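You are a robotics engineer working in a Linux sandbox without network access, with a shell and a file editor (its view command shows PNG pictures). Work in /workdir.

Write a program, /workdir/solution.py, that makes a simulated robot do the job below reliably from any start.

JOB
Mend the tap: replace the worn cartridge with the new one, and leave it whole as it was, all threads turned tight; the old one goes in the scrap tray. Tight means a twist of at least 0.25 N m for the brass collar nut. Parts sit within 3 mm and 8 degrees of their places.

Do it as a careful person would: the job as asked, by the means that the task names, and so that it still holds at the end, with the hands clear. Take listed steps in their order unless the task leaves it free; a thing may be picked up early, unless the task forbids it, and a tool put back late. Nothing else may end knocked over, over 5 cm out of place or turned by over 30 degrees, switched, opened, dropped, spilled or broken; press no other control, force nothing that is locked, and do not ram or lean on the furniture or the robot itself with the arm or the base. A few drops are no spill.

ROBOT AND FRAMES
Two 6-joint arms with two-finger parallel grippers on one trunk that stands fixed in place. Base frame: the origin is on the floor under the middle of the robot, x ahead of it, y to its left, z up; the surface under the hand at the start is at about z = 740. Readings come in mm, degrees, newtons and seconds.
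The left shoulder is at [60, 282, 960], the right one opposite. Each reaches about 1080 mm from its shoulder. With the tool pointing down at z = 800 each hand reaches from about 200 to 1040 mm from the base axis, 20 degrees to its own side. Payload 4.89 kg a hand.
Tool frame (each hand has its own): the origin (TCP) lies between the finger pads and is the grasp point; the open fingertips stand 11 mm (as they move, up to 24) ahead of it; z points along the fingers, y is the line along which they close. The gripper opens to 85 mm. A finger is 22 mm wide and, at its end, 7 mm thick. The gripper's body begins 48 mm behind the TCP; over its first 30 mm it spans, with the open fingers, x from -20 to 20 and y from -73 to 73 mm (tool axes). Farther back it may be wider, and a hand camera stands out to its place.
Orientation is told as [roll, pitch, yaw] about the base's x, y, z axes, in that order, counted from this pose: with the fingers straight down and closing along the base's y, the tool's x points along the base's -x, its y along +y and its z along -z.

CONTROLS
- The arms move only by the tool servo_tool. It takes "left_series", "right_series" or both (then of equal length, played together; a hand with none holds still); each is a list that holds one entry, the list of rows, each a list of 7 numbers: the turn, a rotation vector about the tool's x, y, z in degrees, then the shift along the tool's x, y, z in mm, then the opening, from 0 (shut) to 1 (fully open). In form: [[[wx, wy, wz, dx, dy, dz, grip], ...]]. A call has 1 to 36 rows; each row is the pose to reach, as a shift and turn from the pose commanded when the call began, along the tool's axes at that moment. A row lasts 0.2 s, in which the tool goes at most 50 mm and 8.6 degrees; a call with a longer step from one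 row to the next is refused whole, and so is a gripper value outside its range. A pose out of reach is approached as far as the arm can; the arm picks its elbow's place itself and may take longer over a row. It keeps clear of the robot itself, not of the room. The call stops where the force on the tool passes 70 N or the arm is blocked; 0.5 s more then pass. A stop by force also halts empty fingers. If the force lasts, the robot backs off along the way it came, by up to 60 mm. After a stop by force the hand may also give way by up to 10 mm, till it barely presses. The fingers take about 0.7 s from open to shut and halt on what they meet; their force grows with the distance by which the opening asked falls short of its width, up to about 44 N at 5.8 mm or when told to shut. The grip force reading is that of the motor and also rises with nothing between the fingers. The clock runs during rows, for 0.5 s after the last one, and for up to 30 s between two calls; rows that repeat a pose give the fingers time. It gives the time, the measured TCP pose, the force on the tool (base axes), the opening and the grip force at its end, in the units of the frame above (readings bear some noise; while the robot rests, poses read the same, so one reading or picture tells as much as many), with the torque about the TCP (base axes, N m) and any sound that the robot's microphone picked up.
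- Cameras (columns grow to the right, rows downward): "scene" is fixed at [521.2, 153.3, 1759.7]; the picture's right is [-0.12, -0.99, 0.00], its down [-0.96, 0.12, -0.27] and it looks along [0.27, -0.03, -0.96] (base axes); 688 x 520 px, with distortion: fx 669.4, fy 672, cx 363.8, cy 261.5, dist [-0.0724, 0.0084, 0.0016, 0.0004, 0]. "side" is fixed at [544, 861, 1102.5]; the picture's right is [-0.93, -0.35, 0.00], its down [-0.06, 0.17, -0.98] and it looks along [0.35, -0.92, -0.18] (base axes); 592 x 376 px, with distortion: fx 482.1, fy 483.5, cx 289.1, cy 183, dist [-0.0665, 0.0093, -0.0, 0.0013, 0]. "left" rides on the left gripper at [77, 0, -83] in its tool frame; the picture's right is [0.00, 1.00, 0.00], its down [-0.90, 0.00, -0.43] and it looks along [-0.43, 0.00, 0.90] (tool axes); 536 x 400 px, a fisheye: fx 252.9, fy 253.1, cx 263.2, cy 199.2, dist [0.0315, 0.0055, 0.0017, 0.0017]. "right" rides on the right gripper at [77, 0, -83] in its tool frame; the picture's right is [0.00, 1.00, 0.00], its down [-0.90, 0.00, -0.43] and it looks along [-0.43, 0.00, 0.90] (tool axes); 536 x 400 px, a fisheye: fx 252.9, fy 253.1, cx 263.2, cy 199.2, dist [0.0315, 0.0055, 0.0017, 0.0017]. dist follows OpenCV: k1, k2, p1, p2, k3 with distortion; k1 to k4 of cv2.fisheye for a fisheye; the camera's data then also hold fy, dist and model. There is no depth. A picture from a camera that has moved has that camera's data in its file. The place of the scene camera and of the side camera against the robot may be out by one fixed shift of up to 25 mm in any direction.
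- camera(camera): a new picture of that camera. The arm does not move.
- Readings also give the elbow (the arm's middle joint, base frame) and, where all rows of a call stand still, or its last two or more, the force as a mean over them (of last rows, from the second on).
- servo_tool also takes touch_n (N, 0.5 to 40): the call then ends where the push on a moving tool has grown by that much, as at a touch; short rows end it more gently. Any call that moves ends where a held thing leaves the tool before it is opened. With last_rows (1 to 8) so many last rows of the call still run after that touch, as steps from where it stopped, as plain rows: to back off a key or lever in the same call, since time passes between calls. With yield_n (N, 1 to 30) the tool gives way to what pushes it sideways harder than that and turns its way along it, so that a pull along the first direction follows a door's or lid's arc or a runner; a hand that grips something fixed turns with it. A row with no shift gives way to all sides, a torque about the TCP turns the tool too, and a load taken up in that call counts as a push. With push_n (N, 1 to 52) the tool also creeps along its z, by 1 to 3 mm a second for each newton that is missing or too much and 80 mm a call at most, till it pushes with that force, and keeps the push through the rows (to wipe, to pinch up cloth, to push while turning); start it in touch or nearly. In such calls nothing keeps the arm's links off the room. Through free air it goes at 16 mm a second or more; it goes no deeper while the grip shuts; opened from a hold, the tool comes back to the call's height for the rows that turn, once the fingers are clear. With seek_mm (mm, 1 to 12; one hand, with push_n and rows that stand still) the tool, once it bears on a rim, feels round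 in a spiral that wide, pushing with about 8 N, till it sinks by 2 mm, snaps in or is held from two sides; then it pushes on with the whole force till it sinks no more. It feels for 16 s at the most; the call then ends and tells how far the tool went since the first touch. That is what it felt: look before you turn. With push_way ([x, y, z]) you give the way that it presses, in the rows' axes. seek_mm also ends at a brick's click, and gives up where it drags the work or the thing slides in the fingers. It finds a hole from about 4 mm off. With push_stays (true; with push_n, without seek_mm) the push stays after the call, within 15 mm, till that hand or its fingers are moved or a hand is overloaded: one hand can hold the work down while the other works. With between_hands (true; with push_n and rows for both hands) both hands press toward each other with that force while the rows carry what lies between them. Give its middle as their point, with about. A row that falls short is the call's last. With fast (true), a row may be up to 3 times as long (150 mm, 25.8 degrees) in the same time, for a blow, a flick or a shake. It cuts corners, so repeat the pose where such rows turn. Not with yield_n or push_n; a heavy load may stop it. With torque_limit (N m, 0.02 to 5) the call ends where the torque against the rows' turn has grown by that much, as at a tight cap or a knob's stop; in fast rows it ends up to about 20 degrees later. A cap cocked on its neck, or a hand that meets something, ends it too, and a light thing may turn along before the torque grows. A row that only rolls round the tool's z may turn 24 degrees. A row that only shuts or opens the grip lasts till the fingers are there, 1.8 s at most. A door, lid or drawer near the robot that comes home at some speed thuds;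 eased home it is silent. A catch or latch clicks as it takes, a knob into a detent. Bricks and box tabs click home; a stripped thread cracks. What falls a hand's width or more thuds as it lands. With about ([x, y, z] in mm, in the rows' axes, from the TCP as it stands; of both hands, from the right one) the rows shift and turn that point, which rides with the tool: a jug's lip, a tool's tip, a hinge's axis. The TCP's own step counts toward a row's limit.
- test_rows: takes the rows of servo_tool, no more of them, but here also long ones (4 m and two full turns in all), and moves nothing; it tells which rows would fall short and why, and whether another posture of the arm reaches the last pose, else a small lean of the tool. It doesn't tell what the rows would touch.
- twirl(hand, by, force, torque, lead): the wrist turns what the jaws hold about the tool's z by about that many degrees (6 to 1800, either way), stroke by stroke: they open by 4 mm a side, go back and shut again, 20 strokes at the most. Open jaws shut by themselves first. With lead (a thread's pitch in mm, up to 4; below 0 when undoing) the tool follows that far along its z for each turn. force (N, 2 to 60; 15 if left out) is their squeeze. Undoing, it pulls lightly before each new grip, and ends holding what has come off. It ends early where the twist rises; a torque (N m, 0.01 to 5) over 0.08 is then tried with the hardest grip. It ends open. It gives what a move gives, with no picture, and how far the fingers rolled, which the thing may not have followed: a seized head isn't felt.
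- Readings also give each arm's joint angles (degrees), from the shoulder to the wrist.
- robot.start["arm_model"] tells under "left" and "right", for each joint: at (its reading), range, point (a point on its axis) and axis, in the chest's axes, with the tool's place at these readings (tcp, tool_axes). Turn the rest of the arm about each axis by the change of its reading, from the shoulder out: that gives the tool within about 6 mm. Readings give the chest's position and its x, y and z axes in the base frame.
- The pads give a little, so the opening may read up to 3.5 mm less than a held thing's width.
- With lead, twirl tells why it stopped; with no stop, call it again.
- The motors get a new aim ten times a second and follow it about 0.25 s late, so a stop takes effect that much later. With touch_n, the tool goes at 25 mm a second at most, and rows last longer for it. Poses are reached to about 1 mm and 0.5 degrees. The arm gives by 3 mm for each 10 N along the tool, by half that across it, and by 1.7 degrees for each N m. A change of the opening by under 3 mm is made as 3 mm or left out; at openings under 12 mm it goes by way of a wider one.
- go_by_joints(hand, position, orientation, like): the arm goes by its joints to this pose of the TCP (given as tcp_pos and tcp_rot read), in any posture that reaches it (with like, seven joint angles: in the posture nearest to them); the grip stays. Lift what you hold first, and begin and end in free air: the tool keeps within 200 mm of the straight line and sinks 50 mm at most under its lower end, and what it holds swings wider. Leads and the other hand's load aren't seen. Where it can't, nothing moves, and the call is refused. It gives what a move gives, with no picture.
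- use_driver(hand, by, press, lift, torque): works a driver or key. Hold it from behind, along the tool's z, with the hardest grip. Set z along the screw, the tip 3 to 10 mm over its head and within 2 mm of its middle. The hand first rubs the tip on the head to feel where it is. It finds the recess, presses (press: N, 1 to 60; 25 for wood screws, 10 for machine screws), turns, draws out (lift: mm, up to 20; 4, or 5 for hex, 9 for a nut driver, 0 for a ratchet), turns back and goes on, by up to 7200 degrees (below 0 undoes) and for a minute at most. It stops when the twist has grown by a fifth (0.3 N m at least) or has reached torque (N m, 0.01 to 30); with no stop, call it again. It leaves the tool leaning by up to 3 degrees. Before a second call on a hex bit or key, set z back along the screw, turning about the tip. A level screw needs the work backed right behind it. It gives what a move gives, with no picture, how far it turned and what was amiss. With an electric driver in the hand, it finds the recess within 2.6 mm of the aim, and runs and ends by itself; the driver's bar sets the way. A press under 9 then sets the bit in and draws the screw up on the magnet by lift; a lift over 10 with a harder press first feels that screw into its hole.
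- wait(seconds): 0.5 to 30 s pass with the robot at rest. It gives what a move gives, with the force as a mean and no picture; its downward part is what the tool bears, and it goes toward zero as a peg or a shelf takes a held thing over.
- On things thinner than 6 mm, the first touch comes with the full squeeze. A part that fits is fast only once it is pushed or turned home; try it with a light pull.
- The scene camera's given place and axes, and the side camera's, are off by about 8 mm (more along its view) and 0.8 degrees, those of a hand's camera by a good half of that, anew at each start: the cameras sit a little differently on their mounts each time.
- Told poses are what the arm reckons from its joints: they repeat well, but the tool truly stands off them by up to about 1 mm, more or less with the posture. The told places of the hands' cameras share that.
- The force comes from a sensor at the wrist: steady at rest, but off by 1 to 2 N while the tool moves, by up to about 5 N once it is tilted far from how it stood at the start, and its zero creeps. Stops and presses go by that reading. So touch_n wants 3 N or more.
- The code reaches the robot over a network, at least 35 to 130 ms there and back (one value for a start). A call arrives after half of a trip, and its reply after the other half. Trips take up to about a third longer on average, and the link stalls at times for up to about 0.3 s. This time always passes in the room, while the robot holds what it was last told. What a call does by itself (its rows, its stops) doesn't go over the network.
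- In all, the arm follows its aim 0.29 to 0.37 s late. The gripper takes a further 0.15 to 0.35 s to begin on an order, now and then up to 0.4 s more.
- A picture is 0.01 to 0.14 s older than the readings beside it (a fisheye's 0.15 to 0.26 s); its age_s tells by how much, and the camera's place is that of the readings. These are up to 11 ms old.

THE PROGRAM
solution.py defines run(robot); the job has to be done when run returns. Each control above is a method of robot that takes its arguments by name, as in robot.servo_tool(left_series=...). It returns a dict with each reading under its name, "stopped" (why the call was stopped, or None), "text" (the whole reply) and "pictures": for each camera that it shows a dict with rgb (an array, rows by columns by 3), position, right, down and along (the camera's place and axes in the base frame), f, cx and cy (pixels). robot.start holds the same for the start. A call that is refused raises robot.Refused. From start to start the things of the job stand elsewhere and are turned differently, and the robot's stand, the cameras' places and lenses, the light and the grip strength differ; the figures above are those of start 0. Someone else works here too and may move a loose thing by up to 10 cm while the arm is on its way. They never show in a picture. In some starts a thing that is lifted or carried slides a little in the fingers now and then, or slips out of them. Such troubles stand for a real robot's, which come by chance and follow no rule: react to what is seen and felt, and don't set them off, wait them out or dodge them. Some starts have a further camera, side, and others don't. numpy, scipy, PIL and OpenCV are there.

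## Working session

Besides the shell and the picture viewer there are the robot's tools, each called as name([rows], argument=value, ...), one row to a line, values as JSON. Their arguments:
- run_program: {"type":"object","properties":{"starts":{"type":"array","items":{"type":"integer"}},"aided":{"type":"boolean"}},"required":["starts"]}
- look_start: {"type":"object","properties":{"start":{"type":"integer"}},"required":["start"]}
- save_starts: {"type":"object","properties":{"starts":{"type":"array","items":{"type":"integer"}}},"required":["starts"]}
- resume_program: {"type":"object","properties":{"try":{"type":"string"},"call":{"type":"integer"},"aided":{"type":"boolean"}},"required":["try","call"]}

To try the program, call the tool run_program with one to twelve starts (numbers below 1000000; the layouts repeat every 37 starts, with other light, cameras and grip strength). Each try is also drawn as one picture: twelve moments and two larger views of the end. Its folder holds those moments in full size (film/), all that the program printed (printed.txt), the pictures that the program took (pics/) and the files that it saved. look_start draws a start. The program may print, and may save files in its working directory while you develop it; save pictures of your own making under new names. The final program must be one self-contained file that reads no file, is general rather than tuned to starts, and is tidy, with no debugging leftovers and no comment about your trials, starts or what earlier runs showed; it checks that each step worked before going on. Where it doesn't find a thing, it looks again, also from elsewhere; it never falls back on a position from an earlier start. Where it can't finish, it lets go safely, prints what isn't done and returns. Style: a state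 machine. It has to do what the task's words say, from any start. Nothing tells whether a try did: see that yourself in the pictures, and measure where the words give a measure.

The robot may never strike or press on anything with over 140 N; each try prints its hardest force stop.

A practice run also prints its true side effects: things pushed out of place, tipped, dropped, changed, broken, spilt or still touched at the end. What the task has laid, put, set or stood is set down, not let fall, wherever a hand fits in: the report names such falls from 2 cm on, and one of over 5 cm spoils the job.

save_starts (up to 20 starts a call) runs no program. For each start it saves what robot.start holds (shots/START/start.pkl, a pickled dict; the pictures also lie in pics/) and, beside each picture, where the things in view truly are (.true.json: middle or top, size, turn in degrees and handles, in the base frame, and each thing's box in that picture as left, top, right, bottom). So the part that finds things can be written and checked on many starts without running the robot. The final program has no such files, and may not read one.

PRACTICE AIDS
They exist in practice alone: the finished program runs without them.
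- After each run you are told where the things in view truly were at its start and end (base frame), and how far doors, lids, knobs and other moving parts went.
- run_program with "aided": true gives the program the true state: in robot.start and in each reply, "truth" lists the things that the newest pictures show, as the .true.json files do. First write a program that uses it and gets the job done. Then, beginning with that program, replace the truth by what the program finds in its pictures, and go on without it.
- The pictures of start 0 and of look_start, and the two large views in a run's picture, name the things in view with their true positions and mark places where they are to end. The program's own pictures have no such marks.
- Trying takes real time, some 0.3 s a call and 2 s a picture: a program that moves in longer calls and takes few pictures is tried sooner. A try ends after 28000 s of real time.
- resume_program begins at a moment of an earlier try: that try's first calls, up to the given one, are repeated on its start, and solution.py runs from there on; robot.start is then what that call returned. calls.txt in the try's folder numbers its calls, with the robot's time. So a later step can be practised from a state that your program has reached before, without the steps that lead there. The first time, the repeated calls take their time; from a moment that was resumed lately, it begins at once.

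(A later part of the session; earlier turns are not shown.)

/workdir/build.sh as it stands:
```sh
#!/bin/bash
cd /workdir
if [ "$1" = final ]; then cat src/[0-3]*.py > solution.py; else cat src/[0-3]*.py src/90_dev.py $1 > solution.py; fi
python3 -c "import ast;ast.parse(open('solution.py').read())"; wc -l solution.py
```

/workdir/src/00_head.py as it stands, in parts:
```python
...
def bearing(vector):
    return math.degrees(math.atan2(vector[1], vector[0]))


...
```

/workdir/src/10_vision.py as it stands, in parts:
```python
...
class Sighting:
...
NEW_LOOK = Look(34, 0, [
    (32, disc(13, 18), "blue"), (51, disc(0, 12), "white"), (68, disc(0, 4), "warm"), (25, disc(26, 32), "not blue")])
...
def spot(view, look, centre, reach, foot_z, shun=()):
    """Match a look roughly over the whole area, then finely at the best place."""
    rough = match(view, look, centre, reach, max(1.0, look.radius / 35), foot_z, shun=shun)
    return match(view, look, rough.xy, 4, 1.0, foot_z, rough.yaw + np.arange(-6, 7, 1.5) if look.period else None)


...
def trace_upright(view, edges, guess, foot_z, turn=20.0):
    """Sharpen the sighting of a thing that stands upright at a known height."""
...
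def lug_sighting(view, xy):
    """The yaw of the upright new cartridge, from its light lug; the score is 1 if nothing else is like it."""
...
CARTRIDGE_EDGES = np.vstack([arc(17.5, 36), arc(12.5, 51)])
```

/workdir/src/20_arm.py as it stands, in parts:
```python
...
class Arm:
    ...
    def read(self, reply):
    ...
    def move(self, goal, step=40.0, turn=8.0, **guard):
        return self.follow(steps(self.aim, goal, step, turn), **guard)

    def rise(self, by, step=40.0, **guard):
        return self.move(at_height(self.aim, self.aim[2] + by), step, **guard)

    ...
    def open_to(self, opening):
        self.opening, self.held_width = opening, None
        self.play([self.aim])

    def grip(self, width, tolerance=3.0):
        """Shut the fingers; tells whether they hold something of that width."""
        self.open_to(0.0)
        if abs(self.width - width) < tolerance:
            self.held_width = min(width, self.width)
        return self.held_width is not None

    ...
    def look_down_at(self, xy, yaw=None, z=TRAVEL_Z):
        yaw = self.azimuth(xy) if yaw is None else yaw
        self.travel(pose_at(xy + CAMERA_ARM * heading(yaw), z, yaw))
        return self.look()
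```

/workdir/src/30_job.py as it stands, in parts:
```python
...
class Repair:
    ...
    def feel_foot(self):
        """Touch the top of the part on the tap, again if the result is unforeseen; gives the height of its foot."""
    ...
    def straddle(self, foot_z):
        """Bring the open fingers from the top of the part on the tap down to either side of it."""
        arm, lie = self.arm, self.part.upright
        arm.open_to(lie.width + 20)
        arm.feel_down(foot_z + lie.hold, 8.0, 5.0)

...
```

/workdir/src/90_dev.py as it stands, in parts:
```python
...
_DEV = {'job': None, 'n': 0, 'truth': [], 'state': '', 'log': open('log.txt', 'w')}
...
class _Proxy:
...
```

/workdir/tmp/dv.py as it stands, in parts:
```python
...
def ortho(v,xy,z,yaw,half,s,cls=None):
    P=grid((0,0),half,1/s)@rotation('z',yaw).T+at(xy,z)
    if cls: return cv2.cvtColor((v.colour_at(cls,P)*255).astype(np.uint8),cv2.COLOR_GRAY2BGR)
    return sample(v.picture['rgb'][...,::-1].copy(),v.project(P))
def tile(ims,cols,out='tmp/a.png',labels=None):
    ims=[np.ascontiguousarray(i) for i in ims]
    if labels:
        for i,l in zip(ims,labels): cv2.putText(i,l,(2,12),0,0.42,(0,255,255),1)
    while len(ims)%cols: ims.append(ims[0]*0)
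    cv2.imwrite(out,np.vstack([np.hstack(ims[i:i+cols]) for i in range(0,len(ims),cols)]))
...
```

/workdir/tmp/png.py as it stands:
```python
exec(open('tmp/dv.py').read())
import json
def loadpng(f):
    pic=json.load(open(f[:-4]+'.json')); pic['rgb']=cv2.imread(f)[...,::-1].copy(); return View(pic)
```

run_program(starts=[394,402,403,404,405,406,407,408,409,410,411,412])

```text
start 394: the program ran to its end; ended at 659 s after 281 calls; force stops 0; side effects: none; picture: runs/044_start394/film.png
truly, at the start (base frame, mm): new cartridge middle [865.0, 179.0, 775.0], turned -83.0 degrees; chrome dome cover middle [831.0, 330.0, 844.0], turned -75.0 degrees; chrome tap lever middle [801.0, 322.0, 875.0], turned -75.0 degrees; scrap tray inside top [894.0, -1.0, 744.0], turned -95.0 degrees
truly, at the end (base frame, mm): new cartridge middle [830.0, 329.0, 841.0], turned -76.0 degrees; chrome dome cover middle [831.0, 330.0, 844.0], turned -75.0 degrees; chrome tap lever middle [801.0, 322.0, 875.0], turned -75.0 degrees; worn cartridge middle [875.0, 8.0, 779.0], turned -116.0 degrees; scrap tray inside top [894.0, -1.0, 744.0], turned -95.0 degrees
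The tap is mended.

start 402: the program ran to its end; ended at 662 s after 286 calls; force stops 0; side effects: none; picture: runs/044_start402/film.png
truly, at the start (base frame, mm): new cartridge middle [640.0, 223.0, 775.0], turned -113.0 degrees; chrome dome cover middle [863.0, 230.0, 844.0], turned -89.0 degrees; chrome tap lever middle [832.0, 229.0, 875.0], turned -89.0 degrees; scrap tray inside top [790.0, -52.0, 744.0], turned 126.0 degrees; scrap tray middle [790.0, -52.0, 751.0], turned 126.0 degrees
truly, at the end (base frame, mm): new cartridge middle [862.0, 230.0, 841.0], turned -90.0 degrees; chrome dome cover middle [863.0, 230.0, 844.0], turned -89.0 degrees; chrome tap lever middle [832.0, 230.0, 875.0], turned -91.0 degrees; worn cartridge middle [790.0, -52.0, 779.0], turned -123.0 degrees; scrap tray inside top [790.0, -52.0, 744.0], turned 126.0 degrees
The tap is mended.

start 403: the program ran to its end; ended at 667 s after 288 calls; force stops 0; side effects: none; picture: runs/044_start403/film.png
truly, at the start (base frame, mm): new cartridge middle [625.0, 165.0, 775.0], turned 163.0 degrees; chrome dome cover middle [815.0, 357.0, 844.0], turned -79.0 degrees; chrome tap lever middle [784.0, 351.0, 875.0], turned -79.0 degrees; scrap tray inside top [857.0, 165.0, 744.0], turned -173.0 degrees
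truly, at the end (base frame, mm): new cartridge middle [814.0, 357.0, 841.0], turned -79.0 degrees; chrome dome cover middle [815.0, 357.0, 844.0], turned -79.0 degrees; chrome tap lever middle [784.0, 351.0, 875.0], turned -79.0 degrees; worn cartridge middle [856.0, 166.0, 779.0], turned -101.0 degrees; scrap tray inside top [857.0, 165.0, 744.0], turned -173.0 degrees
The tap is mended.

start 404: the program ran to its end; ended at 653 s after 273 calls; force stops 1, the hardest at 70 N; side effects: none; picture: runs/044_start404/film.png
truly, at the start (base frame, mm): new cartridge middle [766.0, -233.0, 775.0], turned 123.0 degrees; chrome dome cover middle [748.0, -74.0, 844.0], turned -102.0 degrees; chrome tap lever middle [717.0, -67.0, 875.0], turned -102.0 degrees; scrap tray inside top [642.0, -359.0, 744.0], turned -73.0 degrees; scrap tray middle [642.0, -359.0, 751.0], turned -73.0 degrees
truly, at the end (base frame, mm): new cartridge middle [747.0, -73.0, 841.0], turned -102.0 degrees; chrome dome cover middle [748.0, -74.0, 844.0], turned -102.0 degrees; chrome tap lever middle [717.0, -67.0, 875.0], turned -102.0 degrees; worn cartridge middle [638.0, -359.0, 779.0], turned -84.0 degrees; scrap tray inside top [642.0, -359.0, 744.0], turned -73.0 degrees; scrap tray middle [642.0, -359.0, 751.0], turned -73.0 degrees
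The tap is mended.

start 405: the program ran to its end; ended at 700 s after 313 calls; force stops 0; side effects: none; picture: runs/044_start405/film.png
truly, at the start (base frame, mm): new cartridge middle [655.0, 130.0, 775.0], turned -1.0 degrees; chrome dome cover middle [718.0, 291.0, 844.0], turned -82.0 degrees; chrome tap lever middle [687.0, 287.0, 875.0], turned -82.0 degrees; scrap tray inside top [697.0, -18.0, 744.0], turned -42.0 degrees; scrap tray middle [697.0, -18.0, 751.0], turned -42.0 degrees
truly, at the end (base frame, mm): new cartridge middle [718.0, 291.0, 841.0], turned -82.0 degrees; chrome dome cover middle [718.0, 291.0, 844.0], turned -82.0 degrees; chrome tap lever middle [687.0, 287.0, 875.0], turned -82.0 degrees; worn cartridge middle [696.0, -14.0, 779.0], turned -124.0 degrees; scrap tray inside top [697.0, -18.0, 744.0], turned -42.0 degrees
The tap is mended.

start 406: the program ran to its end; ended at 751 s after 328 calls; force stops 0; side effects: none; picture: runs/044_start406/film.png
truly, at the start (base frame, mm): new cartridge middle [632.0, -31.0, 775.0], turned 52.0 degrees; chrome dome cover middle [860.0, 71.0, 844.0], turned -98.0 degrees; chrome tap lever middle [829.0, 75.0, 875.0], turned -98.0 degrees; scrap tray inside top [871.0, -284.0, 744.0], turned -97.0 degrees
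truly, at the end (base frame, mm): new cartridge middle [859.0, 70.0, 841.0], turned -97.0 degrees; chrome dome cover middle [860.0, 71.0, 844.0], turned -98.0 degrees; chrome tap lever middle [829.0, 75.0, 875.0], turned -97.0 degrees; worn cartridge middle [870.0, -284.0, 779.0], turned -81.0 degrees; scrap tray inside top [871.0, -284.0, 744.0], turned -97.0 degrees
The tap is mended.

start 407: the program ran to its end; ended at 728 s after 311 calls; force stops 0; side effects: none; picture: runs/044_start407/film.png
truly, at the start (base frame, mm): new cartridge middle [776.0, 62.0, 775.0], turned 113.0 degrees; chrome dome cover middle [840.0, 199.0, 844.0], turned -83.0 degrees; chrome tap lever middle [808.0, 195.0, 875.0], turned -83.0 degrees; scrap tray inside top [860.0, -129.0, 744.0], turned -95.0 degrees
truly, at the end (base frame, mm): new cartridge middle [838.0, 198.0, 841.0], turned -84.0 degrees; chrome dome cover middle [840.0, 199.0, 844.0], turned -84.0 degrees; chrome tap lever middle [808.0, 196.0, 875.0], turned -84.0 degrees; worn cartridge middle [844.0, -119.0, 779.0], turned -122.0 degrees; scrap tray inside top [860.0, -129.0, 744.0], turned -95.0 degrees
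The worn cartridge slipped out of the fingers.
The tap is mended.

start 408: the program ran to its end; ended at 666 s after 288 calls; force stops 0; side effects: none; picture: runs/044_start408/film.png
truly, at the start (base frame, mm): new cartridge middle [736.0, -120.0, 775.0], turned -109.0 degrees; chrome dome cover middle [777.0, 50.0, 844.0], turned -98.0 degrees; chrome tap lever middle [746.0, 55.0, 875.0], turned -98.0 degrees; scrap tray inside top [606.0, -44.0, 744.0], turned -55.0 degrees; scrap tray middle [606.0, -44.0, 751.0], turned -55.0 degrees
truly, at the end (base frame, mm): new cartridge middle [776.0, 50.0, 841.0], turned -98.0 degrees; chrome dome cover middle [777.0, 50.0, 844.0], turned -98.0 degrees; chrome tap lever middle [746.0, 55.0, 875.0], turned -98.0 degrees; worn cartridge middle [605.0, -41.0, 779.0], turned -130.0 degrees; scrap tray inside top [606.0, -44.0, 744.0], turned -55.0 degrees
The tap is mended.

start 409: the program ran to its end; ended at 652 s after 291 calls; force stops 0; side effects: none; picture: runs/044_start409/film.png
truly, at the start (base frame, mm): new cartridge middle [588.0, -63.0, 775.0], turned 8.0 degrees; chrome dome cover middle [756.0, 66.0, 844.0], turned -101.0 degrees; chrome tap lever middle [725.0, 72.0, 875.0], turned -101.0 degrees; scrap tray inside top [718.0, -126.0, 744.0], turned 17.0 degrees
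truly, at the end (base frame, mm): new cartridge middle [754.0, 67.0, 841.0], turned -100.0 degrees; chrome dome cover middle [756.0, 66.0, 844.0], turned -101.0 degrees; chrome tap lever middle [725.0, 71.0, 875.0], turned -99.0 degrees; worn cartridge middle [716.0, -125.0, 779.0], turned -129.0 degrees; scrap tray inside top [718.0, -126.0, 744.0], turned 17.0 degrees
The tap is mended.

start 410: the program ran to its end; ended at 732 s after 320 calls; force stops 0; side effects: none; picture: runs/044_start410/film.png
truly, at the start (base frame, mm): new cartridge middle [531.0, 27.0, 775.0], turned -154.0 degrees; chrome dome cover middle [731.0, 117.0, 844.0], turned -91.0 degrees; chrome tap lever middle [699.0, 117.0, 875.0], turned -91.0 degrees; scrap tray inside top [755.0, -215.0, 744.0], turned -98.0 degrees
truly, at the end (base frame, mm): new cartridge middle [730.0, 116.0, 841.0], turned -98.0 degrees; chrome dome cover middle [731.0, 117.0, 844.0], turned -91.0 degrees; chrome tap lever middle [699.0, 120.0, 875.0], turned -96.0 degrees; worn cartridge middle [742.0, -202.0, 779.0], turned -132.0 degrees; scrap tray inside top [755.0, -215.0, 744.0], turned -98.0 degrees
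The tap is mended.

start 411: the program ran to its end; ended at 701 s after 300 calls; force stops 0; side effects: none; picture: runs/044_start411/film.png
truly, at the start (base frame, mm): new cartridge middle [751.0, 117.0, 775.0], turned 65.0 degrees; chrome dome cover middle [792.0, 288.0, 844.0], turned -83.0 degrees; chrome tap lever middle [761.0, 284.0, 875.0], turned -83.0 degrees; scrap tray inside top [889.0, -52.0, 744.0], turned -106.0 degrees
truly, at the end (base frame, mm): new cartridge middle [791.0, 288.0, 841.0], turned -82.0 degrees; chrome dome cover middle [792.0, 288.0, 844.0], turned -83.0 degrees; chrome tap lever middle [761.0, 285.0, 875.0], turned -84.0 degrees; worn cartridge middle [872.0, -43.0, 779.0], turned -119.0 degrees; scrap tray inside top [889.0, -52.0, 744.0], turned -106.0 degrees
The tap is mended.

start 412: the program ran to its end; ended at 649 s after 278 calls; force stops 0; side effects: none; picture: runs/044_start412/film.png
truly, at the start (base frame, mm): new cartridge middle [904.0, 245.0, 775.0], turned -138.0 degrees; chrome dome cover middle [800.0, 219.0, 844.0], turned -77.0 degrees; chrome tap lever middle [769.0, 212.0, 875.0], turned -77.0 degrees; scrap tray inside top [788.0, -40.0, 744.0], turned 132.0 degrees
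truly, at the end (base frame, mm): new cartridge middle [799.0, 219.0, 841.0], turned -78.0 degrees; chrome dome cover middle [800.0, 219.0, 844.0], turned -78.0 degrees; chrome tap lever middle [769.0, 212.0, 875.0], turned -77.0 degrees; worn cartridge middle [787.0, -38.0, 779.0], turned -117.0 degrees; scrap tray inside top [788.0, -40.0, 744.0], turned 132.0 degrees
The tap is mended.
```

```bash
cd /workdir && cat > tmp/y.py <<'E'
exec(open('tmp/png.py').read())
ims=[];labs=[]
for f in sorted(glob.glob('runs/044_start410/pics/*t.png')):
    if int(f.split('/')[-1][:3])<100: continue
    v=loadpng(f); s=spot(v,NEW_LOOK,v.position[:2],110,740)
    t=trace_upright(v,CARTRIDGE_EDGES,s,740); l=lug_sighting(v,t.xy)
    print(f[-14:],v.position,round(s.score,2),t.xy,l.yaw,round(l.score,2), round(bearing(v.picture['down'][:2]),1))
    if s.score>0.55: ims.append(ortho(v,t.xy,776,l.yaw,30,5)); labs.append(f[-14:])
tile(ims,4,labels=labs)
E
python3 tmp/y.py; sed -n 135,225p runs/044_start410/calls.txt | tr '\n' ';'; grep -n -A32 "== FIT new" runs/034_start124/log.txt | cut -c1-220
```

```text
s/157_left.png [ 667.2 -139.8 1008.7] 0.0 [741.51 -51.33] -116.0 0.87 47.2
s/160_left.png [ 676.8 -143.4  967.4] 0.0 [ 676.84 -143.4 ] 7.0 0.0 -42.1
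/171_right.png [ 752.8 -213.7 1009.4] 0.0 [ 751.53 -216.35] -16.0 0.92 16.4
/174_right.png [ 728.7 -203.6 1009.7] 0.0 [ 729.74 -204.74] 118.0 0.47 17.4
s/180_left.png [ 524.6   26.  1008.8] 0.73 [532.24  23.28] -62.0 0.93 -40.2
s/186_left.png [496.2  94.  926.4] 0.41 [530.92  25.51] -63.0 0.59 -63.2
s/207_left.png [ 665.   330.6 1008.6] 0.0 [662.45 331.86] 82.0 0.17 -8.2
s/214_left.png [588.9 332.9 873.4] 0.0 [588.89 332.89] 65.0 0.0 -1.6
s/249_left.png [ 630.6  -44.2 1008.9] 0.0 [632.59 -44.29] 62.0 0.0 -39.2
s/256_left.png [553.4 -42.9 864.2] 0.0 [553.42 -43.03] 3.0 0.0 -1.6
s/275_left.png [ 790.   290.5 1007.8] 0.0 [792.06 290.03] 18.0 0.57 -9.8
s/281_left.png [712.8 293.9 887.5] 0.05 [772.3  284.13] -126.0 0.14 -1.8
s/301_left.png [ 555.1  176.  1008.8] 0.11 [544.83 169.22] -151.0 0.92 -26.4
s/308_left.png [477.9 176.1 879. ] 0.09 [591.03 173.59] 79.0 0.49 -0.3
s/312_left.png [ 555.2  175.5 1008.6] 0.03 [596.11 163.19] -155.0 0.57 -26.3
s/315_left.png [ 611.3  168.1 1008.8] 0.11 [601.47 161.59] -150.0 0.83 -24.8
s/322_left.png [483.8 219.  816.8] 0.25 [581.7  163.15] 153.0 0.32 -21.7
s/334_left.png [ 555.7  175.9 1009.3] 0.11 [545.12 169.5 ] -152.0 0.92 -26.0
s/341_left.png [478.3 177.9 879.6] 0.01 [534.54 173.05] -93.0 0.31 -1.6
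135 265.2 s servo_tool;136 267.5 s servo_tool;137 271.8 s servo_tool;138 276.3 s servo_tool;139 278.3 s servo_tool;140 278.4 s camera;141 280.6 s servo_tool;142 281.5 s servo_tool;143 281.6 s camera;144 284.4 s servo_tool;145 287.9 s servo_tool;146 291.9 s servo_tool;147 292.8 s servo_tool;148 292.9 s camera;149 296.1 s servo_tool;150 297.1 s go_by_joints;151 300.0 s servo_tool;152 301.9 s servo_tool;153 302.9 s servo_tool;154 302.9 s camera;155 305.9 s servo_tool;156 307.4 s servo_tool;157 308.8 s servo_tool;158 312.9 s servo_tool;159 313.9 s go_by_joints;160 314.8 s servo_tool;161 318.7 s servo_tool;162 324.5 s servo_tool;163 326.7 s servo_tool;164 328.2 s servo_tool;165 329.1 s servo_tool;166 330.0 s go_by_joints;167 331.6 s servo_tool;168 336.4 s servo_tool;169 337.4 s servo_tool;170 338.4 s servo_tool;171 340.3 s servo_tool;172 341.3 s servo_tool;173 341.4 s camera;174 345.3 s servo_tool;175 346.3 s go_by_joints;176 350.8 s servo_tool;177 353.4 s servo_tool;178 354.3 s servo_tool;179 354.4 s camera;180 356.6 s servo_tool;181 358.7 s servo_tool;182 360.1 s servo_tool;183 364.2 s servo_tool;184 365.2 s go_by_joints;185 366.1 s servo_tool;186 372.9 s servo_tool;187 374.2 s servo_tool;188 375.4 s servo_tool;189 376.3 s servo_tool;190 377.2 s go_by_joints;191 378.8 s servo_tool;192 385.4 s servo_tool;193 386.4 s servo_tool;194 387.4 s go_by_joints;195 388.8 s servo_tool;196 389.8 s servo_tool;197 391.3 s servo_tool;198 393.1 s servo_tool;199 462.5 s twirl;200 486.7 s twirl;201 487.9 s servo_tool;202 488.8 s servo_tool;203 489.8 s go_by_joints;204 491.3 s servo_tool;205 498.3 s servo_tool;206 499.2 s servo_tool;207 500.4 s servo_tool;208 502.3 s servo_tool;209 503.2 s servo_tool;210 503.3 s camera;211 508.0 s servo_tool;212 508.9 s go_by_joints;213 513.4 s servo_tool;214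 516.4 s servo_tool;215 517.3 s servo_tool;216 517.4 s camera;217 519.2 s servo_tool;218 521.3 s servo_tool;219 522.7 s servo_tool;220 526.6 s servo_tool;221 527.5 s go_by_joints;222 528.5 s servo_tool;223 534.3 s servo_tool;224 535.8 s servo_tool;225 537.0 s servo_tool;211:== FIT new cartridge
212-153 t302 l carry<fit  [723.3 279.3 926. ] [  0.    0.1 -54.9] F [0 0 0] Tz -0.01 w 24.8 | part x1.9 y-1.1 h63.0 yaw61 tilt0 foot863  
213-154 t303 l settle<fit  [723.3 279.1 926.1] [  0.    0.1 -54.8] F [-1  0 -1] Tz 0.0 w 24.8 | part x1.7 y-1.0 h63.1 yaw61 tilt0 foot863  
214-155 t304 l fit  [723.3 279.1 926. ] [  0.    0.1 -54.8] F [ 0  0 -1] Tz -0.01 w 24.8 | part x1.7 y-1.0 h63.0 yaw61 tilt0 foot863  
215-156 t308 l feel_down<fit {'touch_n': 6.0} [723.6 279.3 891.8] [  0.    0.2 -54.8] F [1 0 0] Tz -0.01 w 24.8 | part x0.9 y-0.7 h62.8 yaw61 tilt0 foot829 stopped in row 17 (left hand): TOUCH 
216-157 t314 l feel_down<fit {'touch_n': 30.0} [723.7 279.7 868.8] [  0.1   0.1 -54.8] F [-2  0  4] Tz 0.01 w 24.8 | part x1.7 y-0.2 h62.8 yaw61 tilt0 foot806 stopped in row 26 (left hand): TOUCH 
217-158 t315 l open_to<fit  [723.5 278.8 867.9] [  0.1   0.1 -54.8] F [0 0 0] Tz 0.02 w 45.1 | part x1.1 y0.4 h61.9 yaw61 tilt0 foot806  
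218-== CHECK_SEAT new cartridge
219-159 t317 l travel<feel_foot  [723.2 278.9 934.9] [  0.1   0.1 -54.8] F [0 0 0] Tz 0.0 w 45.1 | part x1.4 y0.6 h128.9 yaw61 tilt0 foot806  
220-160 t319 l travel<feel_foot  [723.1 278.9 935.3] [0.3 0.1 4.9] F [0 0 0] Tz -0.01 w 45.1 | part x1.3 y-0.9 h129.3 yaw1 tilt0 foot806  
221-161 t320 l settle<feel_foot  [723.1 279.  935.4] [0.3 0.1 4.8] F [0 1 0] Tz -0.02 w 45.1 | part x1.3 y-1.0 h129.4 yaw1 tilt0 foot806  
222-162 t322 l open_to<feel_foot  [723.  278.8 935.8] [0.2 0.1 4.8] F [0 0 0] Tz -0.01 w 0.0 | part x1.4 y-0.8 h129.8 yaw1 tilt0 foot806  
223-163 t326 l feel_down<feel_foot {'touch_n': 5.0} [723.4 278.8 899.1] [0.3 0.1 4.8] F [-1  1  1] Tz 0.01 w 0.0 | part x1.0 y-0.7 h93.1 yaw1 tilt0 foot806 stopped in row 22 (left hand): TOUCH 
224-164 t328 l rise<feel_foot  [723.1 278.9 903. ] [0.3 0.1 4.8] F [-1  1  0] Tz -0.01 w 0.0 | part x1.3 y-0.9 h97.0 yaw1 tilt0 foot806  
225-      feel_foot 805.5
226-== FIND collar nut
227-165 t328 l travel<look_from_above  [723.2 278.9 926.1] [0.2 0.  4.8] F [0 1 0] Tz -0.02 w 0.0   
228-166 t330 l travel<look_from_above  [734.9 504.2 926. ] [-0.2  0.1  6.8] F [0 0 0] Tz -0.01 w 0.0   
229-167 t332 l look<look_from_above  [734.9 503.7 925.9] [-0.1  0.1  6.8] F [0 0 0] Tz -0.01 w 0.0   
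230-   PIC 168_look_from_above_collar (array([659., 493.]), 740.0, 124.0, 0)
231-      spot ['NUT_LOOK'] Sighting(xy=array([659.66, 494.16]), yaw=np.float64(0.0), score=1.044952392578125)
232-      spot ['NUT_FLIPPED_LOOK'] Sighting(xy=array([660.66, 495.16]), yaw=np.float64(0.0), score=0.8682175278663635)
233-      spot ['NUT_EDGE_LOOK'] Sighting(xy=array([674.66, 505.16]), yaw=np.float64(27.0), score=0.6422178745269775)
234-      trace_upright ['NUT_EDGES'] Sighting(xy=array([659.38, 494.26]), yaw=np.float64(-37.83983803106003), score=0.9830508474576272)
235-== PICK_UP collar nut
236-      plan_grip [659.38 494.26 764.     0.     0.     4.94]
237-169 t335 l travel<approach  [658.6 494.3 925.9] [-0.2 -0.3  4.8] F [-1  1  0] Tz -0.01 w 70.3 | part x0.3 y-1.3 h185.9 yaw119 tilt0 foot740  
238-170 t336 l settle<approach  [659.  494.3 925.8] [-0.1 -0.1  4.8] F [-1  0  0] Tz -0.01 w 69.9 | part x-0.1 y-1.3 h185.8 yaw119 tilt0 foot740  
239-171 t340 l approach<pick_up {'touch_n': 10} [659.2 494.1 833.5] [-0.1 -0.1  4.8] F [0 1 0] Tz 0.01 w 69.9 | part x-0.3 y-1.1 h93.5 yaw119 tilt0 foot740  
240-172 t343 l approach<pick_up {'touch_n': 10} [659.3 494.2 790.2] [-0.1 -0.1  4.8] F [-1  0 -1] Tz -0.01 w 69.9 | part x-0.4 y-1.2 h50.2 yaw119 tilt0 foot740  
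241-173 t344 l look<pick_up  [659.3 494.3 790.4] [-0.1 -0.1  4.8] F [-1  0 -1] Tz 0.0 w 69.9 | part x-0.4 y-1.3 h50.4 yaw119 tilt0 foot740  
242-   PIC 174_pick_up_collar (array([659., 493.]), 740.0, 124.0, 0)
243-      match ['NUT_LOOK'] Sighting(xy=array([658.38, 494.26]), yaw=np.float64(4.9380968133031615), score=1.1212533712387085)
```

View /workdir/tmp/a.png

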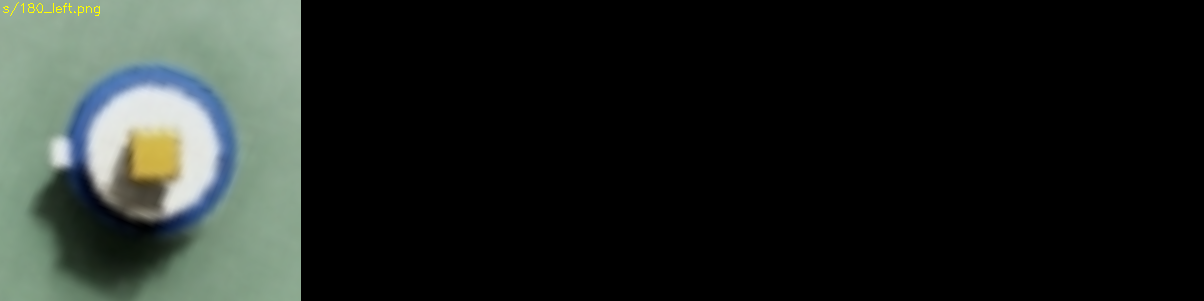

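```bash
cd /workdir && ./build.sh
```

```text
1475 solution.py
```

run_program(starts=[410,399], aided=true)

```text
start 410: the program ran to its end; ended at 758 s after 331 calls; force stops 0; side effects: none; picture: runs/045_start410/film.png
truly, at the start (base frame, mm): new cartridge middle [531.0, 27.0, 775.0], turned -154.0 degrees; chrome dome cover middle [731.0, 117.0, 844.0], turned -91.0 degrees; chrome tap lever middle [699.0, 117.0, 875.0], turned -91.0 degrees; scrap tray inside top [755.0, -215.0, 744.0], turned -98.0 degrees
truly, at the end (base frame, mm): new cartridge middle [730.0, 116.0, 841.0], turned -97.0 degrees; chrome dome cover middle [731.0, 117.0, 844.0], turned -91.0 degrees; chrome tap lever middle [699.0, 120.0, 875.0], turned -96.0 degrees; worn cartridge middle [742.0, -202.0, 779.0], turned -131.0 degrees; scrap tray inside top [755.0, -215.0, 744.0], turned -98.0 degrees
The collar nut slipped out of the fingers.
The tap is mended.
real 615

start 399: the program ran to its end; ended at 721 s after 304 calls; force stops 0; side effects: none; picture: runs/045_start399/film.png
truly, at the start (base frame, mm): new cartridge middle [737.0, 122.0, 775.0], turned 147.0 degrees; chrome dome cover middle [889.0, 100.0, 844.0], turned -92.0 degrees; chrome tap lever middle [857.0, 102.0, 875.0], turned -92.0 degrees; scrap tray inside top [814.0, -112.0, 744.0], turned -75.0 degrees
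truly, at the end (base frame, mm): new cartridge middle [888.0, 100.0, 841.0], turned -94.0 degrees; chrome dome cover middle [889.0, 100.0, 844.0], turned -92.0 degrees; chrome tap lever middle [858.0, 102.0, 875.0], turned -93.0 degrees; worn cartridge middle [801.0, -100.0, 779.0], turned -125.0 degrees; scrap tray inside top [814.0, -112.0, 744.0], turned -75.0 degrees
The tap is mended.
real 575
```

```bash
cd /workdir && for s in 410 399; do f=runs/045_start$s/log.txt; grep "TAP Sigh" $f; awk '/== FIND new/,/== FIND collar/' $f | grep -v "spot\|PIC" | sed 's/ F \[[^]]*\]//; s/stopped in row//' | cut -c1-170; awk '/== FIT lever/,/== WITHDRAW/' $f | sed 's/ F \[[^]]*\]//; s/stopped in row//' | cut -c1-170 | head -14; done
```

```text
   TAP Sighting(xy=array([730.28, 116.3 ]), yaw=np.float64(-1.6112547321028508), score=0.80927574634552)
== FIND new cartridge
186 t374 r travel<park  [ 803.5 -180.  1079.3] [ 0.1  0.1 18.1] Tz -0.02 w 85.1 | part x-194.5 y279.9 h339.3 yaw-82 tilt0 foot740  
187 t377 r travel<park  [ 379.5 -479.  1080.2] [0.4 0.  0. ] Tz 0.0 w 85.1 | part x152.2 y504.7 h340.2 yaw-64 tilt0 foot740  
188 t382 l travel<look_from_above  [584.6 -22.9 925.6] [  0.1   0.2 -40.4] Tz 0.0 w 45.6 | part x-71.8 y2.7 h185.6 yaw-24 tilt0 foot740  
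189 t384 l look<look_from_above  [583.5 -23.8 925.8] [  0.1   0.2 -40.4] Tz -0.01 w 45.6 | part x-71.5 y4.1 h185.8 yaw-24 tilt0 foot740  
      trace_upright ['CARTRIDGE_EDGES'] Sighting(xy=array([531.46,  25.58]), yaw=np.float64(-38.22160082675312), score=0.9470899470899471)
      lug_sighting [] Sighting(xy=array([531.46,  25.58]), yaw=-64.0, score=np.float32(0.93035656))
      plan_grip [531.46  25.58 802.5    0.     0.   -64.  ]
191 t387 l travel<approach  [531.   26.1 925.9] [  0.   -0.2 -63.9] Tz 0.0 w 45.6 | part x0.7 y0.4 h185.9 yaw-0 tilt0 foot740  
192 t388 l settle<approach  [531.2  25.6 925.8] [  0.   -0.1 -63.8] Tz -0.01 w 45.6 | part x0.2 y0.4 h185.8 yaw-0 tilt0 foot740  
193 t391 l approach<pick_up {'touch_n': 10} [531.3  25.6 871.9] [  0.    0.  -63.8] Tz 0.01 w 45.6 | part x0.1 y0.3 h131.9 yaw-0 tilt0 foot740  
194 t393 l approach<pick_up {'touch_n': 10} [531.6  25.2 843.7] [  0.   -0.1 -63.8] Tz 0.0 w 45.6 | part x-0.4 y0.3 h103.7 yaw-0 tilt0 foot740  
195 t394 l look<pick_up  [531.7  25.2 843.9] [  0.   -0.1 -63.8] Tz 0.01 w 45.6 | part x-0.4 y0.2 h103.9 yaw-0 tilt0 foot740  
      match ['NEW_LOOK'] Sighting(xy=array([531.46,  25.58]), yaw=-64.0, score=0.43085020780563354)
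197 t397 l pick_up {'touch_n': 5} [531.9  25.4 802.4] [  0.   -0.1 -63.8] Tz 0.01 w 45.6 | part x-0.3 y-0.1 h62.4 yaw-0 tilt0 foot740  
198 t398 l open_to<grip  [531.9  25.4 802.4] [  0.   -0.1 -63.8] Tz 0.0 w 24.9 | part x-0.3 y-0.1 h62.4 yaw-0 tilt0 foot740  
      way_out [0. 0.]
199 t400 l rise<pick_up  [531.7  25.5 817.4] [  0.   -0.1 -63.8] Tz 0.02 w 24.9 | part x-0.2 y0.0 h62.4 yaw-0 tilt0 foot755  
== FIT new cartridge
200 t404 l carry<fit  [730.2 116.7 926.1] [-0.1  0.1 -1.7] Tz 0.01 w 24.9 | part x0.3 y0.1 h62.1 yaw-5 tilt0 foot864  
201 t405 l settle<fit  [730.4 116.6 925.7] [-0.1  0.1 -1.7] Tz -0.01 w 24.9 | part x0.1 y0.2 h61.7 yaw-5 tilt0 foot864  
202 t406 l fit  [730.4 116.6 925.7] [-0.1  0.1 -1.7] Tz 0.0 w 24.9 | part x0.1 y0.2 h61.7 yaw-5 tilt0 foot864  
203 t410 l feel_down<fit {'touch_n': 6.0} [730.4 116.6 891.4] [-0.1  0.1 -1.7] Tz 0.0 w 24.9 | part x0.1 y0.2 h62.4 yaw-5 tilt0 foot829  17 (left hand): TOUCH 
204 t415 l feel_down<fit {'touch_n': 30.0} [731.1 115.8 868.3] [-0.1 -0.4 -1.7] Tz 0.01 w 24.9 | part x0.4 y0.0 h62.3 yaw-5 tilt0 foot806  
205 t418 l open_to<fit  [731.1 115.8 868.3] [-0.1 -0.3 -1.7] Tz -0.01 w 45.1 | part x0.4 y0.0 h62.3 yaw-5 tilt0 foot806  
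== CHECK_SEAT new cartridge
206 t419 l travel<feel_foot  [730.7 115.9 936.1] [-0.1 -0.3 -1.7] Tz 0.0 w 45.1 | part x0.8 y-0.1 h130.1 yaw-5 tilt0 foot806  
207 t420 l travel<feel_foot  [730.7 115.9 935.8] [-0.1 -0.3 -1.7] Tz 0.0 w 45.1 | part x0.8 y-0.1 h129.8 yaw-5 tilt0 foot806  
208 t421 l settle<feel_foot  [730.7 115.9 935.8] [-0.1 -0.3 -1.7] Tz 0.0 w 45.1 | part x0.8 y-0.1 h129.8 yaw-5 tilt0 foot806  
209 t422 l open_to<feel_foot  [730.6 116.  935.8] [-0.1 -0.1 -1.7] Tz -0.01 w 0.0 | part x0.9 y-0.2 h129.8 yaw-5 tilt0 foot806  
210 t427 l feel_down<feel_foot {'touch_n': 5.0} [730.6 115.8 899.9] [-0.1  0.  -1.7] Tz 0.02 w 0.0 | part x0.9 y0.0 h93.9 yaw-5 tilt0 foot806  21 (left hand): TOUCH 
211 t428 l rise<feel_foot  [730.5 115.8 903.8] [-0.1 -0.1 -1.7] Tz 0.0 w 0.0 | part x1.0 y0.0 h97.8 yaw-5 tilt0 foot806  
      feel_foot 806.3
== FIND collar nut
== FIT lever
311 t724 l carry<fit  [730.6 116.5 925.9] [-0.3  0.1 -1.4] Tz 0.0 w 44.5 | part x-0.1 y-0.2 h24.9 yaw-2 tilt0 foot901  
312 t725 l settle<fit  [730.4 116.6 925.8] [-0.3  0.1 -1.4] Tz 0.01 w 44.5 | part x0.1 y-0.2 h25.8 yaw-2 tilt0 foot900  
313 t726 l fit  [730.4 116.6 925.8] [-0.3  0.1 -1.4] Tz 0.0 w 44.5 | part x0.1 y-0.2 h25.8 yaw-2 tilt0 foot900  
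314 t729 l feel_down<fit {'touch_n': 6.0} [730.5 116.3 899.1] [-0.3 -0.2 -1.4] Tz 0.01 w 44.5 | part x-0.0 y0.1 h25.1 yaw-2 tilt0 foot874  14 (left hand): TOUCH 
315 t730 l rise<fit  [730.4 116.4 902.7] [-0.3 -0.2 -1.4] Tz -0.01 w 44.5 | part x0.1 y-0.0 h25.7 yaw-2 tilt0 foot877  
316 t731 l fit  [730.5 116.4 902.5] [-0.2  0.2  2.4] Tz 0.02 w 44.5 | part x-0.0 y-0.4 h25.5 yaw-2 tilt0 foot877  
317 t732 l feel_down<fit {'touch_n': 6.0} [731.7 116.1 898.6] [-0.2  0.2  2.3] Tz 0.01 w 44.5 | part x-0.2 y-0.1 h25.6 yaw-2 tilt0 foot873  5 (left hand): TOUCH 
318 t733 l rise<fit  [730.  116.2 902.5] [-0.2  0.3  2.3] Tz -0.01 w 44.5 | part x-0.5 y-0.2 h25.5 yaw-2 tilt0 foot877  
319 t734 l fit  [730.1 116.3 903. ] [-0.2  0.2 -5.4] Tz 0.0 w 44.5 | part x0.2 y-0.1 h25.0 yaw-2 tilt0 foot878  
320 t737 l feel_down<fit {'touch_n': 6.0} [731.2 116.3 888.6] [-0.2  0.2 -5.5] Tz -0.02 w 44.0 | part x-0.9 y0.3 h31.6 yaw-0 tilt4 foot857  9 (left hand): TOUCH 
321 t740 l feel_down<fit {'touch_n': 30.0} [731.1 116.2 886.5] [-0.1 -0.1 -5.6] Tz -0.1 w 44.0 | part x-0.8 y0.4 h29.5 yaw-0 tilt3 foot857  {'heard': 'snap'}
322 t742 l open_to<fit  [731.1 116.3 886. ] [ 0.1  0.6 -5.7] Tz 0.01 w 64.4 | part x-0.8 y0.3 h25.0 yaw-0 tilt0 foot861  
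== CHECK_SEAT lever
   TAP Sighting(xy=array([888.99, 100.42]), yaw=np.float64(-2.445916395202893), score=0.6922205090522766)
== FIND new cartridge
141 t290 r travel<park  [ 836.7 -100.4 1080.4] [ 0.2 -0.2 22.1] Tz -0.05 w 85.1 | part x-9.9 y242.7 h340.4 yaw-145 tilt0 foot740  
142 t294 r travel<park  [ 379.2 -479.2 1079.2] [ 0.1 -0.1  0. ] Tz -0.05 w 85.1 | part x357.0 y599.9 h339.2 yaw-123 tilt0 foot740  
143 t298 l travel<look_from_above  [799.6  96.6 925.7] [  0.    0.1 -23.6] Tz 0.04 w 45.2 | part x-67.8 y-3.3 h185.7 yaw-99 tilt0 foot740  
144 t299 l look<look_from_above  [799.6  97.3 925.5] [  0.    0.  -23.6] Tz 0.03 w 45.2 | part x-67.5 y-3.9 h185.5 yaw-99 tilt0 foot740  
      trace_upright ['CARTRIDGE_EDGES'] Sighting(xy=array([736.47, 121.11]), yaw=np.float64(-31.722333927915386), score=0.9682539682539683)
      lug_sighting [] Sighting(xy=array([736.47, 121.11]), yaw=-122.0, score=np.float32(0.9596293))
      plan_grip [736.47 121.11 802.5    0.     0.   -52.  ]
146 t302 l travel<approach  [736.5 121.  926.2] [  0.1   0.1 -52. ] Tz 0.03 w 45.2 | part x0.0 y-0.4 h186.2 yaw-71 tilt0 foot740  
147 t303 l settle<approach  [736.5 120.9 925.9] [  0.    0.2 -51.9] Tz 0.03 w 45.2 | part x-0.1 y-0.3 h185.9 yaw-71 tilt0 foot740  
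148 t306 l approach<pick_up {'touch_n': 10} [736.2 120.7 872.7] [  0.    0.2 -51.9] Tz 0.04 w 45.2 | part x-0.0 y0.0 h132.7 yaw-71 tilt0 foot740  
149 t308 l approach<pick_up {'touch_n': 10} [736.5 120.7 844. ] [  0.    0.2 -51.9] Tz 0.03 w 45.2 | part x-0.2 y-0.2 h104.0 yaw-71 tilt0 foot740  
150 t309 l look<pick_up  [736.5 120.7 844. ] [  0.    0.2 -51.9] Tz 0.03 w 45.2 | part x-0.2 y-0.2 h104.0 yaw-71 tilt0 foot740  
      match ['NEW_LOOK'] Sighting(xy=array([735.47, 122.11]), yaw=-122.0, score=0.3637334108352661)
152 t312 l pick_up {'touch_n': 5} [736.2 121.3 802.1] [  0.    0.2 -52. ] Tz 0.03 w 45.2 | part x0.4 y-0.4 h62.1 yaw-71 tilt0 foot740  
153 t314 l open_to<grip  [736.4 121.2 802.5] [  0.    0.2 -51.9] Tz 0.03 w 24.9 | part x0.2 y-0.5 h62.5 yaw-71 tilt0 foot740  
      way_out [0. 0.]
154 t315 l rise<pick_up  [736.5 121.1 817.5] [  0.    0.2 -52. ] Tz 0.04 w 24.9 | part x0.1 y-0.5 h62.5 yaw-71 tilt0 foot755  
== FIT new cartridge
155 t320 l carry<fit  [888.6 101.  926.7] [ 0.2  0.2 67.5] Tz 0.03 w 24.9 | part x-0.1 y0.1 h62.7 yaw-70 tilt0 foot864  
156 t321 l settle<fit  [889.1 100.3 925.6] [ 0.2  0.1 67.4] Tz 0.02 w 24.9 | part x-0.2 y-0.5 h62.6 yaw-70 tilt0 foot863  
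157 t322 l fit  [889.1 100.4 925.9] [ 0.2  0.1 67.4] Tz 0.04 w 24.9 | part x-0.3 y-0.6 h62.9 yaw-70 tilt0 foot863  
158 t326 l feel_down<fit {'touch_n': 6.0} [889.3 100.4 891.7] [ 0.2  0.2 67.4] Tz 0.02 w 24.9 | part x-0.4 y-0.4 h62.7 yaw-70 tilt0 foot829  17 (left hand): TOUCH 
159 t332 l feel_down<fit {'touch_n': 30.0} [889.7 100.4 868.5] [-0.1  0.1 67.4] Tz 0.04 w 24.9 | part x-0.5 y-0.0 h62.5 yaw-71 tilt0 foot806  
160 t334 l open_to<fit  [889.7 100.5 868.5] [-0.1  0.1 67.4] Tz 0.03 w 45.2 | part x-0.6 y-0.0 h62.5 yaw-71 tilt0 foot806  
== CHECK_SEAT new cartridge
161 t335 l travel<feel_foot  [889.1 100.5 935.9] [-0.2  0.1 67.4] Tz 0.03 w 45.2 | part x-0.4 y-0.6 h129.9 yaw-71 tilt0 foot806  
162 t338 l travel<feel_foot  [889.1 100.5 936.1] [-0.2  0.1 -2.3] Tz 0.02 w 45.2 | part x0.4 y-0.6 h130.1 yaw-2 tilt0 foot806  
163 t339 l settle<feel_foot  [889.1 100.5 936.2] [-0.2  0.1 -2.2] Tz 0.03 w 45.2 | part x0.4 y-0.6 h130.2 yaw-2 tilt0 foot806  
164 t341 l open_to<feel_foot  [889.1 100.5 936.2] [-0.2  0.1 -2.7] Tz 0.03 w 0.0 | part x0.4 y-0.6 h130.2 yaw-1 tilt0 foot806  
165 t346 l feel_down<feel_foot {'touch_n': 5.0} [889.1 100.5 899.9] [-0.2  0.1 -2.7] Tz 0.05 w 0.0 | part x0.4 y-0.6 h93.9 yaw-1 tilt0 foot806  22 (left hand): TOUCH 
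166 t347 l rise<feel_foot  [888.9 100.5 903.6] [-0.2  0.1 -2.7] Tz 0.02 w 0.0 | part x0.6 y-0.6 h97.6 yaw-1 tilt0 foot806  
      feel_foot 806.3
== FIND collar nut
== FIT lever
279 t676 l carry<fit  [888.5 100.  925.7] [ 0.2  0.  -2.4] Tz 0.03 w 44.1 | part x-0.0 y-0.6 h24.7 yaw-1 tilt0 foot901  
280 t676 l settle<fit  [888.5 100.1 925.6] [ 0.2  0.  -2.4] Tz 0.03 w 44.1 | part x-0.1 y0.2 h24.6 yaw-1 tilt0 foot901  
281 t677 l fit  [888.5 100.1 925.6] [ 0.2  0.  -2.4] Tz 0.04 w 44.1 | part x-0.1 y0.2 h24.6 yaw-1 tilt0 foot901  
282 t682 l feel_down<fit {'touch_n': 6.0} [889.5 100.5 886.7] [ 0.1  0.  -2.4] Tz 0.03 w 44.1 | part x-0.0 y-0.2 h24.7 yaw-1 tilt0 foot862  19 (left hand): TOUCH 
283 t684 l feel_down<fit {'touch_n': 30.0} [889.5 100.5 886.4] [ 0.  -0.3 -2.3] Tz 0.03 w 44.1 | part x-0.0 y-0.2 h25.4 yaw-1 tilt1 foot861  
284 t687 l open_to<fit  [889.2 100.6 886.7] [ 0.  -0.3 -2.3] Tz 0.02 w 64.0 | part x0.3 y-0.2 h24.7 yaw-1 tilt0 foot862  
== CHECK_SEAT lever
285 t688 l travel<feel_foot  [889.4 100.5 925.9] [ 0.  -0.3 -2.3] Tz 0.03 w 64.0 | part x0.1 y-0.1 h63.9 yaw-1 tilt0 foot862  
286 t689 l travel<feel_foot  [889.3 100.5 925.6] [ 0.  -0.3 -2.3] Tz 0.03 w 64.0 | part x0.2 y-0.1 h63.6 yaw-1 tilt0 foot862  
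287 t690 l settle<feel_foot  [889.3 100.5 925.6] [ 0.  -0.3 -2.3] Tz 0.02 w 64.0 | part x0.2 y-0.1 h63.6 yaw-1 tilt0 foot862  
288 t692 l open_to<feel_foot  [889.3 100.5 925.6] [ 0.  -0.3 -2.3] Tz 0.03 w 20.3 | part x0.2 y-0.1 h63.6 yaw-1 tilt0 foot862  
289 t695 l feel_down<feel_foot {'touch_n': 5.0} [888.8 100.7 909.2] [ 0.  -0.2 -2.3] Tz 0.03 w 20.3 | part x0.7 y-0.3 h47.2 yaw-1 tilt0 foot862  12 (left hand): TOUCH 
290 t696 l rise<feel_foot  [888.8 100.8 913. ] [ 0.  -0.3 -2.3] Tz 0.02 w 20.3 | part x0.7 y-0.4 h51.0 yaw-1 tilt0 foot862  
```

```bash
cd /workdir && cat > exp21.py <<'E'

def run(robot):
    job = _DEV['job'] = Repair(_Proxy(robot))
    job.tap = Sighting(np.array([730.28, 116.3]), -1.6); job.part = job.new; arm = job.arm; arm.opening = 0
    job.new.home_z = 806
    for turn in (4, 4, 6, -8, -14):
        arm.look_down_at(job.tap.xy, job.tap.yaw)
        job.straddle(job.feel_foot())
        arm.grip(25)
        arm.move(arm.aim + np.r_[0, 0, 0, 0, 0, turn], turn=1.0, torque_limit=0.3)
        arm.open_to(45)
        arm.rise(50)
E
./build.sh exp21.py; sed -n 208,213p runs/045_start410/calls.txt; grep -l resume exp*.py; head -20 exp9.py
```

```text
1487 solution.py
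208 420.8 s go_by_joints
209 422.4 s servo_tool
210 427.2 s servo_tool
211 428.2 s servo_tool
212 429.1 s servo_tool
213 432.0 s servo_tool
def run(robot):
    t0=time.time()
    L = Arm2(robot, 'left', robot.start)
    for k in range(5):
        p=np.array([520.,300,1000]); 
        L.move(p+[1,1,0],ori(0.4,0,10*k+0.5)); L.cp=L.p.copy(); L.cR=L.R.copy()
        o=L.upd(robot.go_by_joints(hand='left',position=p.tolist(),orientation=[0,0,10*k],like=list(L.q))); L.cp=p.copy(); L.cR=ori(0,0,10*k); L.log('joints')
        if k==0: print(o['text'])
        L.move(p+[280,0,0]); L.log(' far'); L.move(p+[0,-280,0]); L.log(' far')
    L.move([880,82,930],ori()); L.log('r')
    for x in (886,890,894,898,902,906): L.move([x,82,926],ori()); L.log('r'); print(L.q)
    print(L.o['text'])
    print('real',time.time()-t0)
```

resume_program(try="045_start410", call=211, aided=true)

```text
start 410: the program ran to its end; ended at 550 s after 80 calls; force stops 0; side effects: none; picture: runs/046_start410/film.png
truly, at the start (base frame, mm): new cartridge middle [531.0, 27.0, 775.0], turned -154.0 degrees; chrome dome cover middle [731.0, 117.0, 844.0], turned -91.0 degrees; chrome tap lever middle [699.0, 117.0, 875.0], turned -91.0 degrees; scrap tray inside top [755.0, -215.0, 744.0], turned -98.0 degrees
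truly, at the end (base frame, mm): new cartridge middle [729.0, 116.0, 841.0], turned -99.0 degrees; red stop ring middle [630.0, -43.0, 744.0], turned -91.0 degrees; brass collar nut middle [532.0, 465.0, 748.0], turned 120.0 degrees; chrome dome cover middle [791.0, 292.0, 756.0], turned -91.0 degrees; chrome tap lever middle [526.0, 177.0, 754.0], turned -91.0 degrees; worn cartridge middle [742.0, -202.0, 779.0], turned -131.0 degrees; scrap tray inside top [755.0, -215.0, 744.0], turned -98.0 degrees; tap leaflet middle [961.0, 100.0, 873.0], turned -91.0 degrees; scrap tray middle [755.0, -215.0, 751.0], turned -98.0 degrees
```

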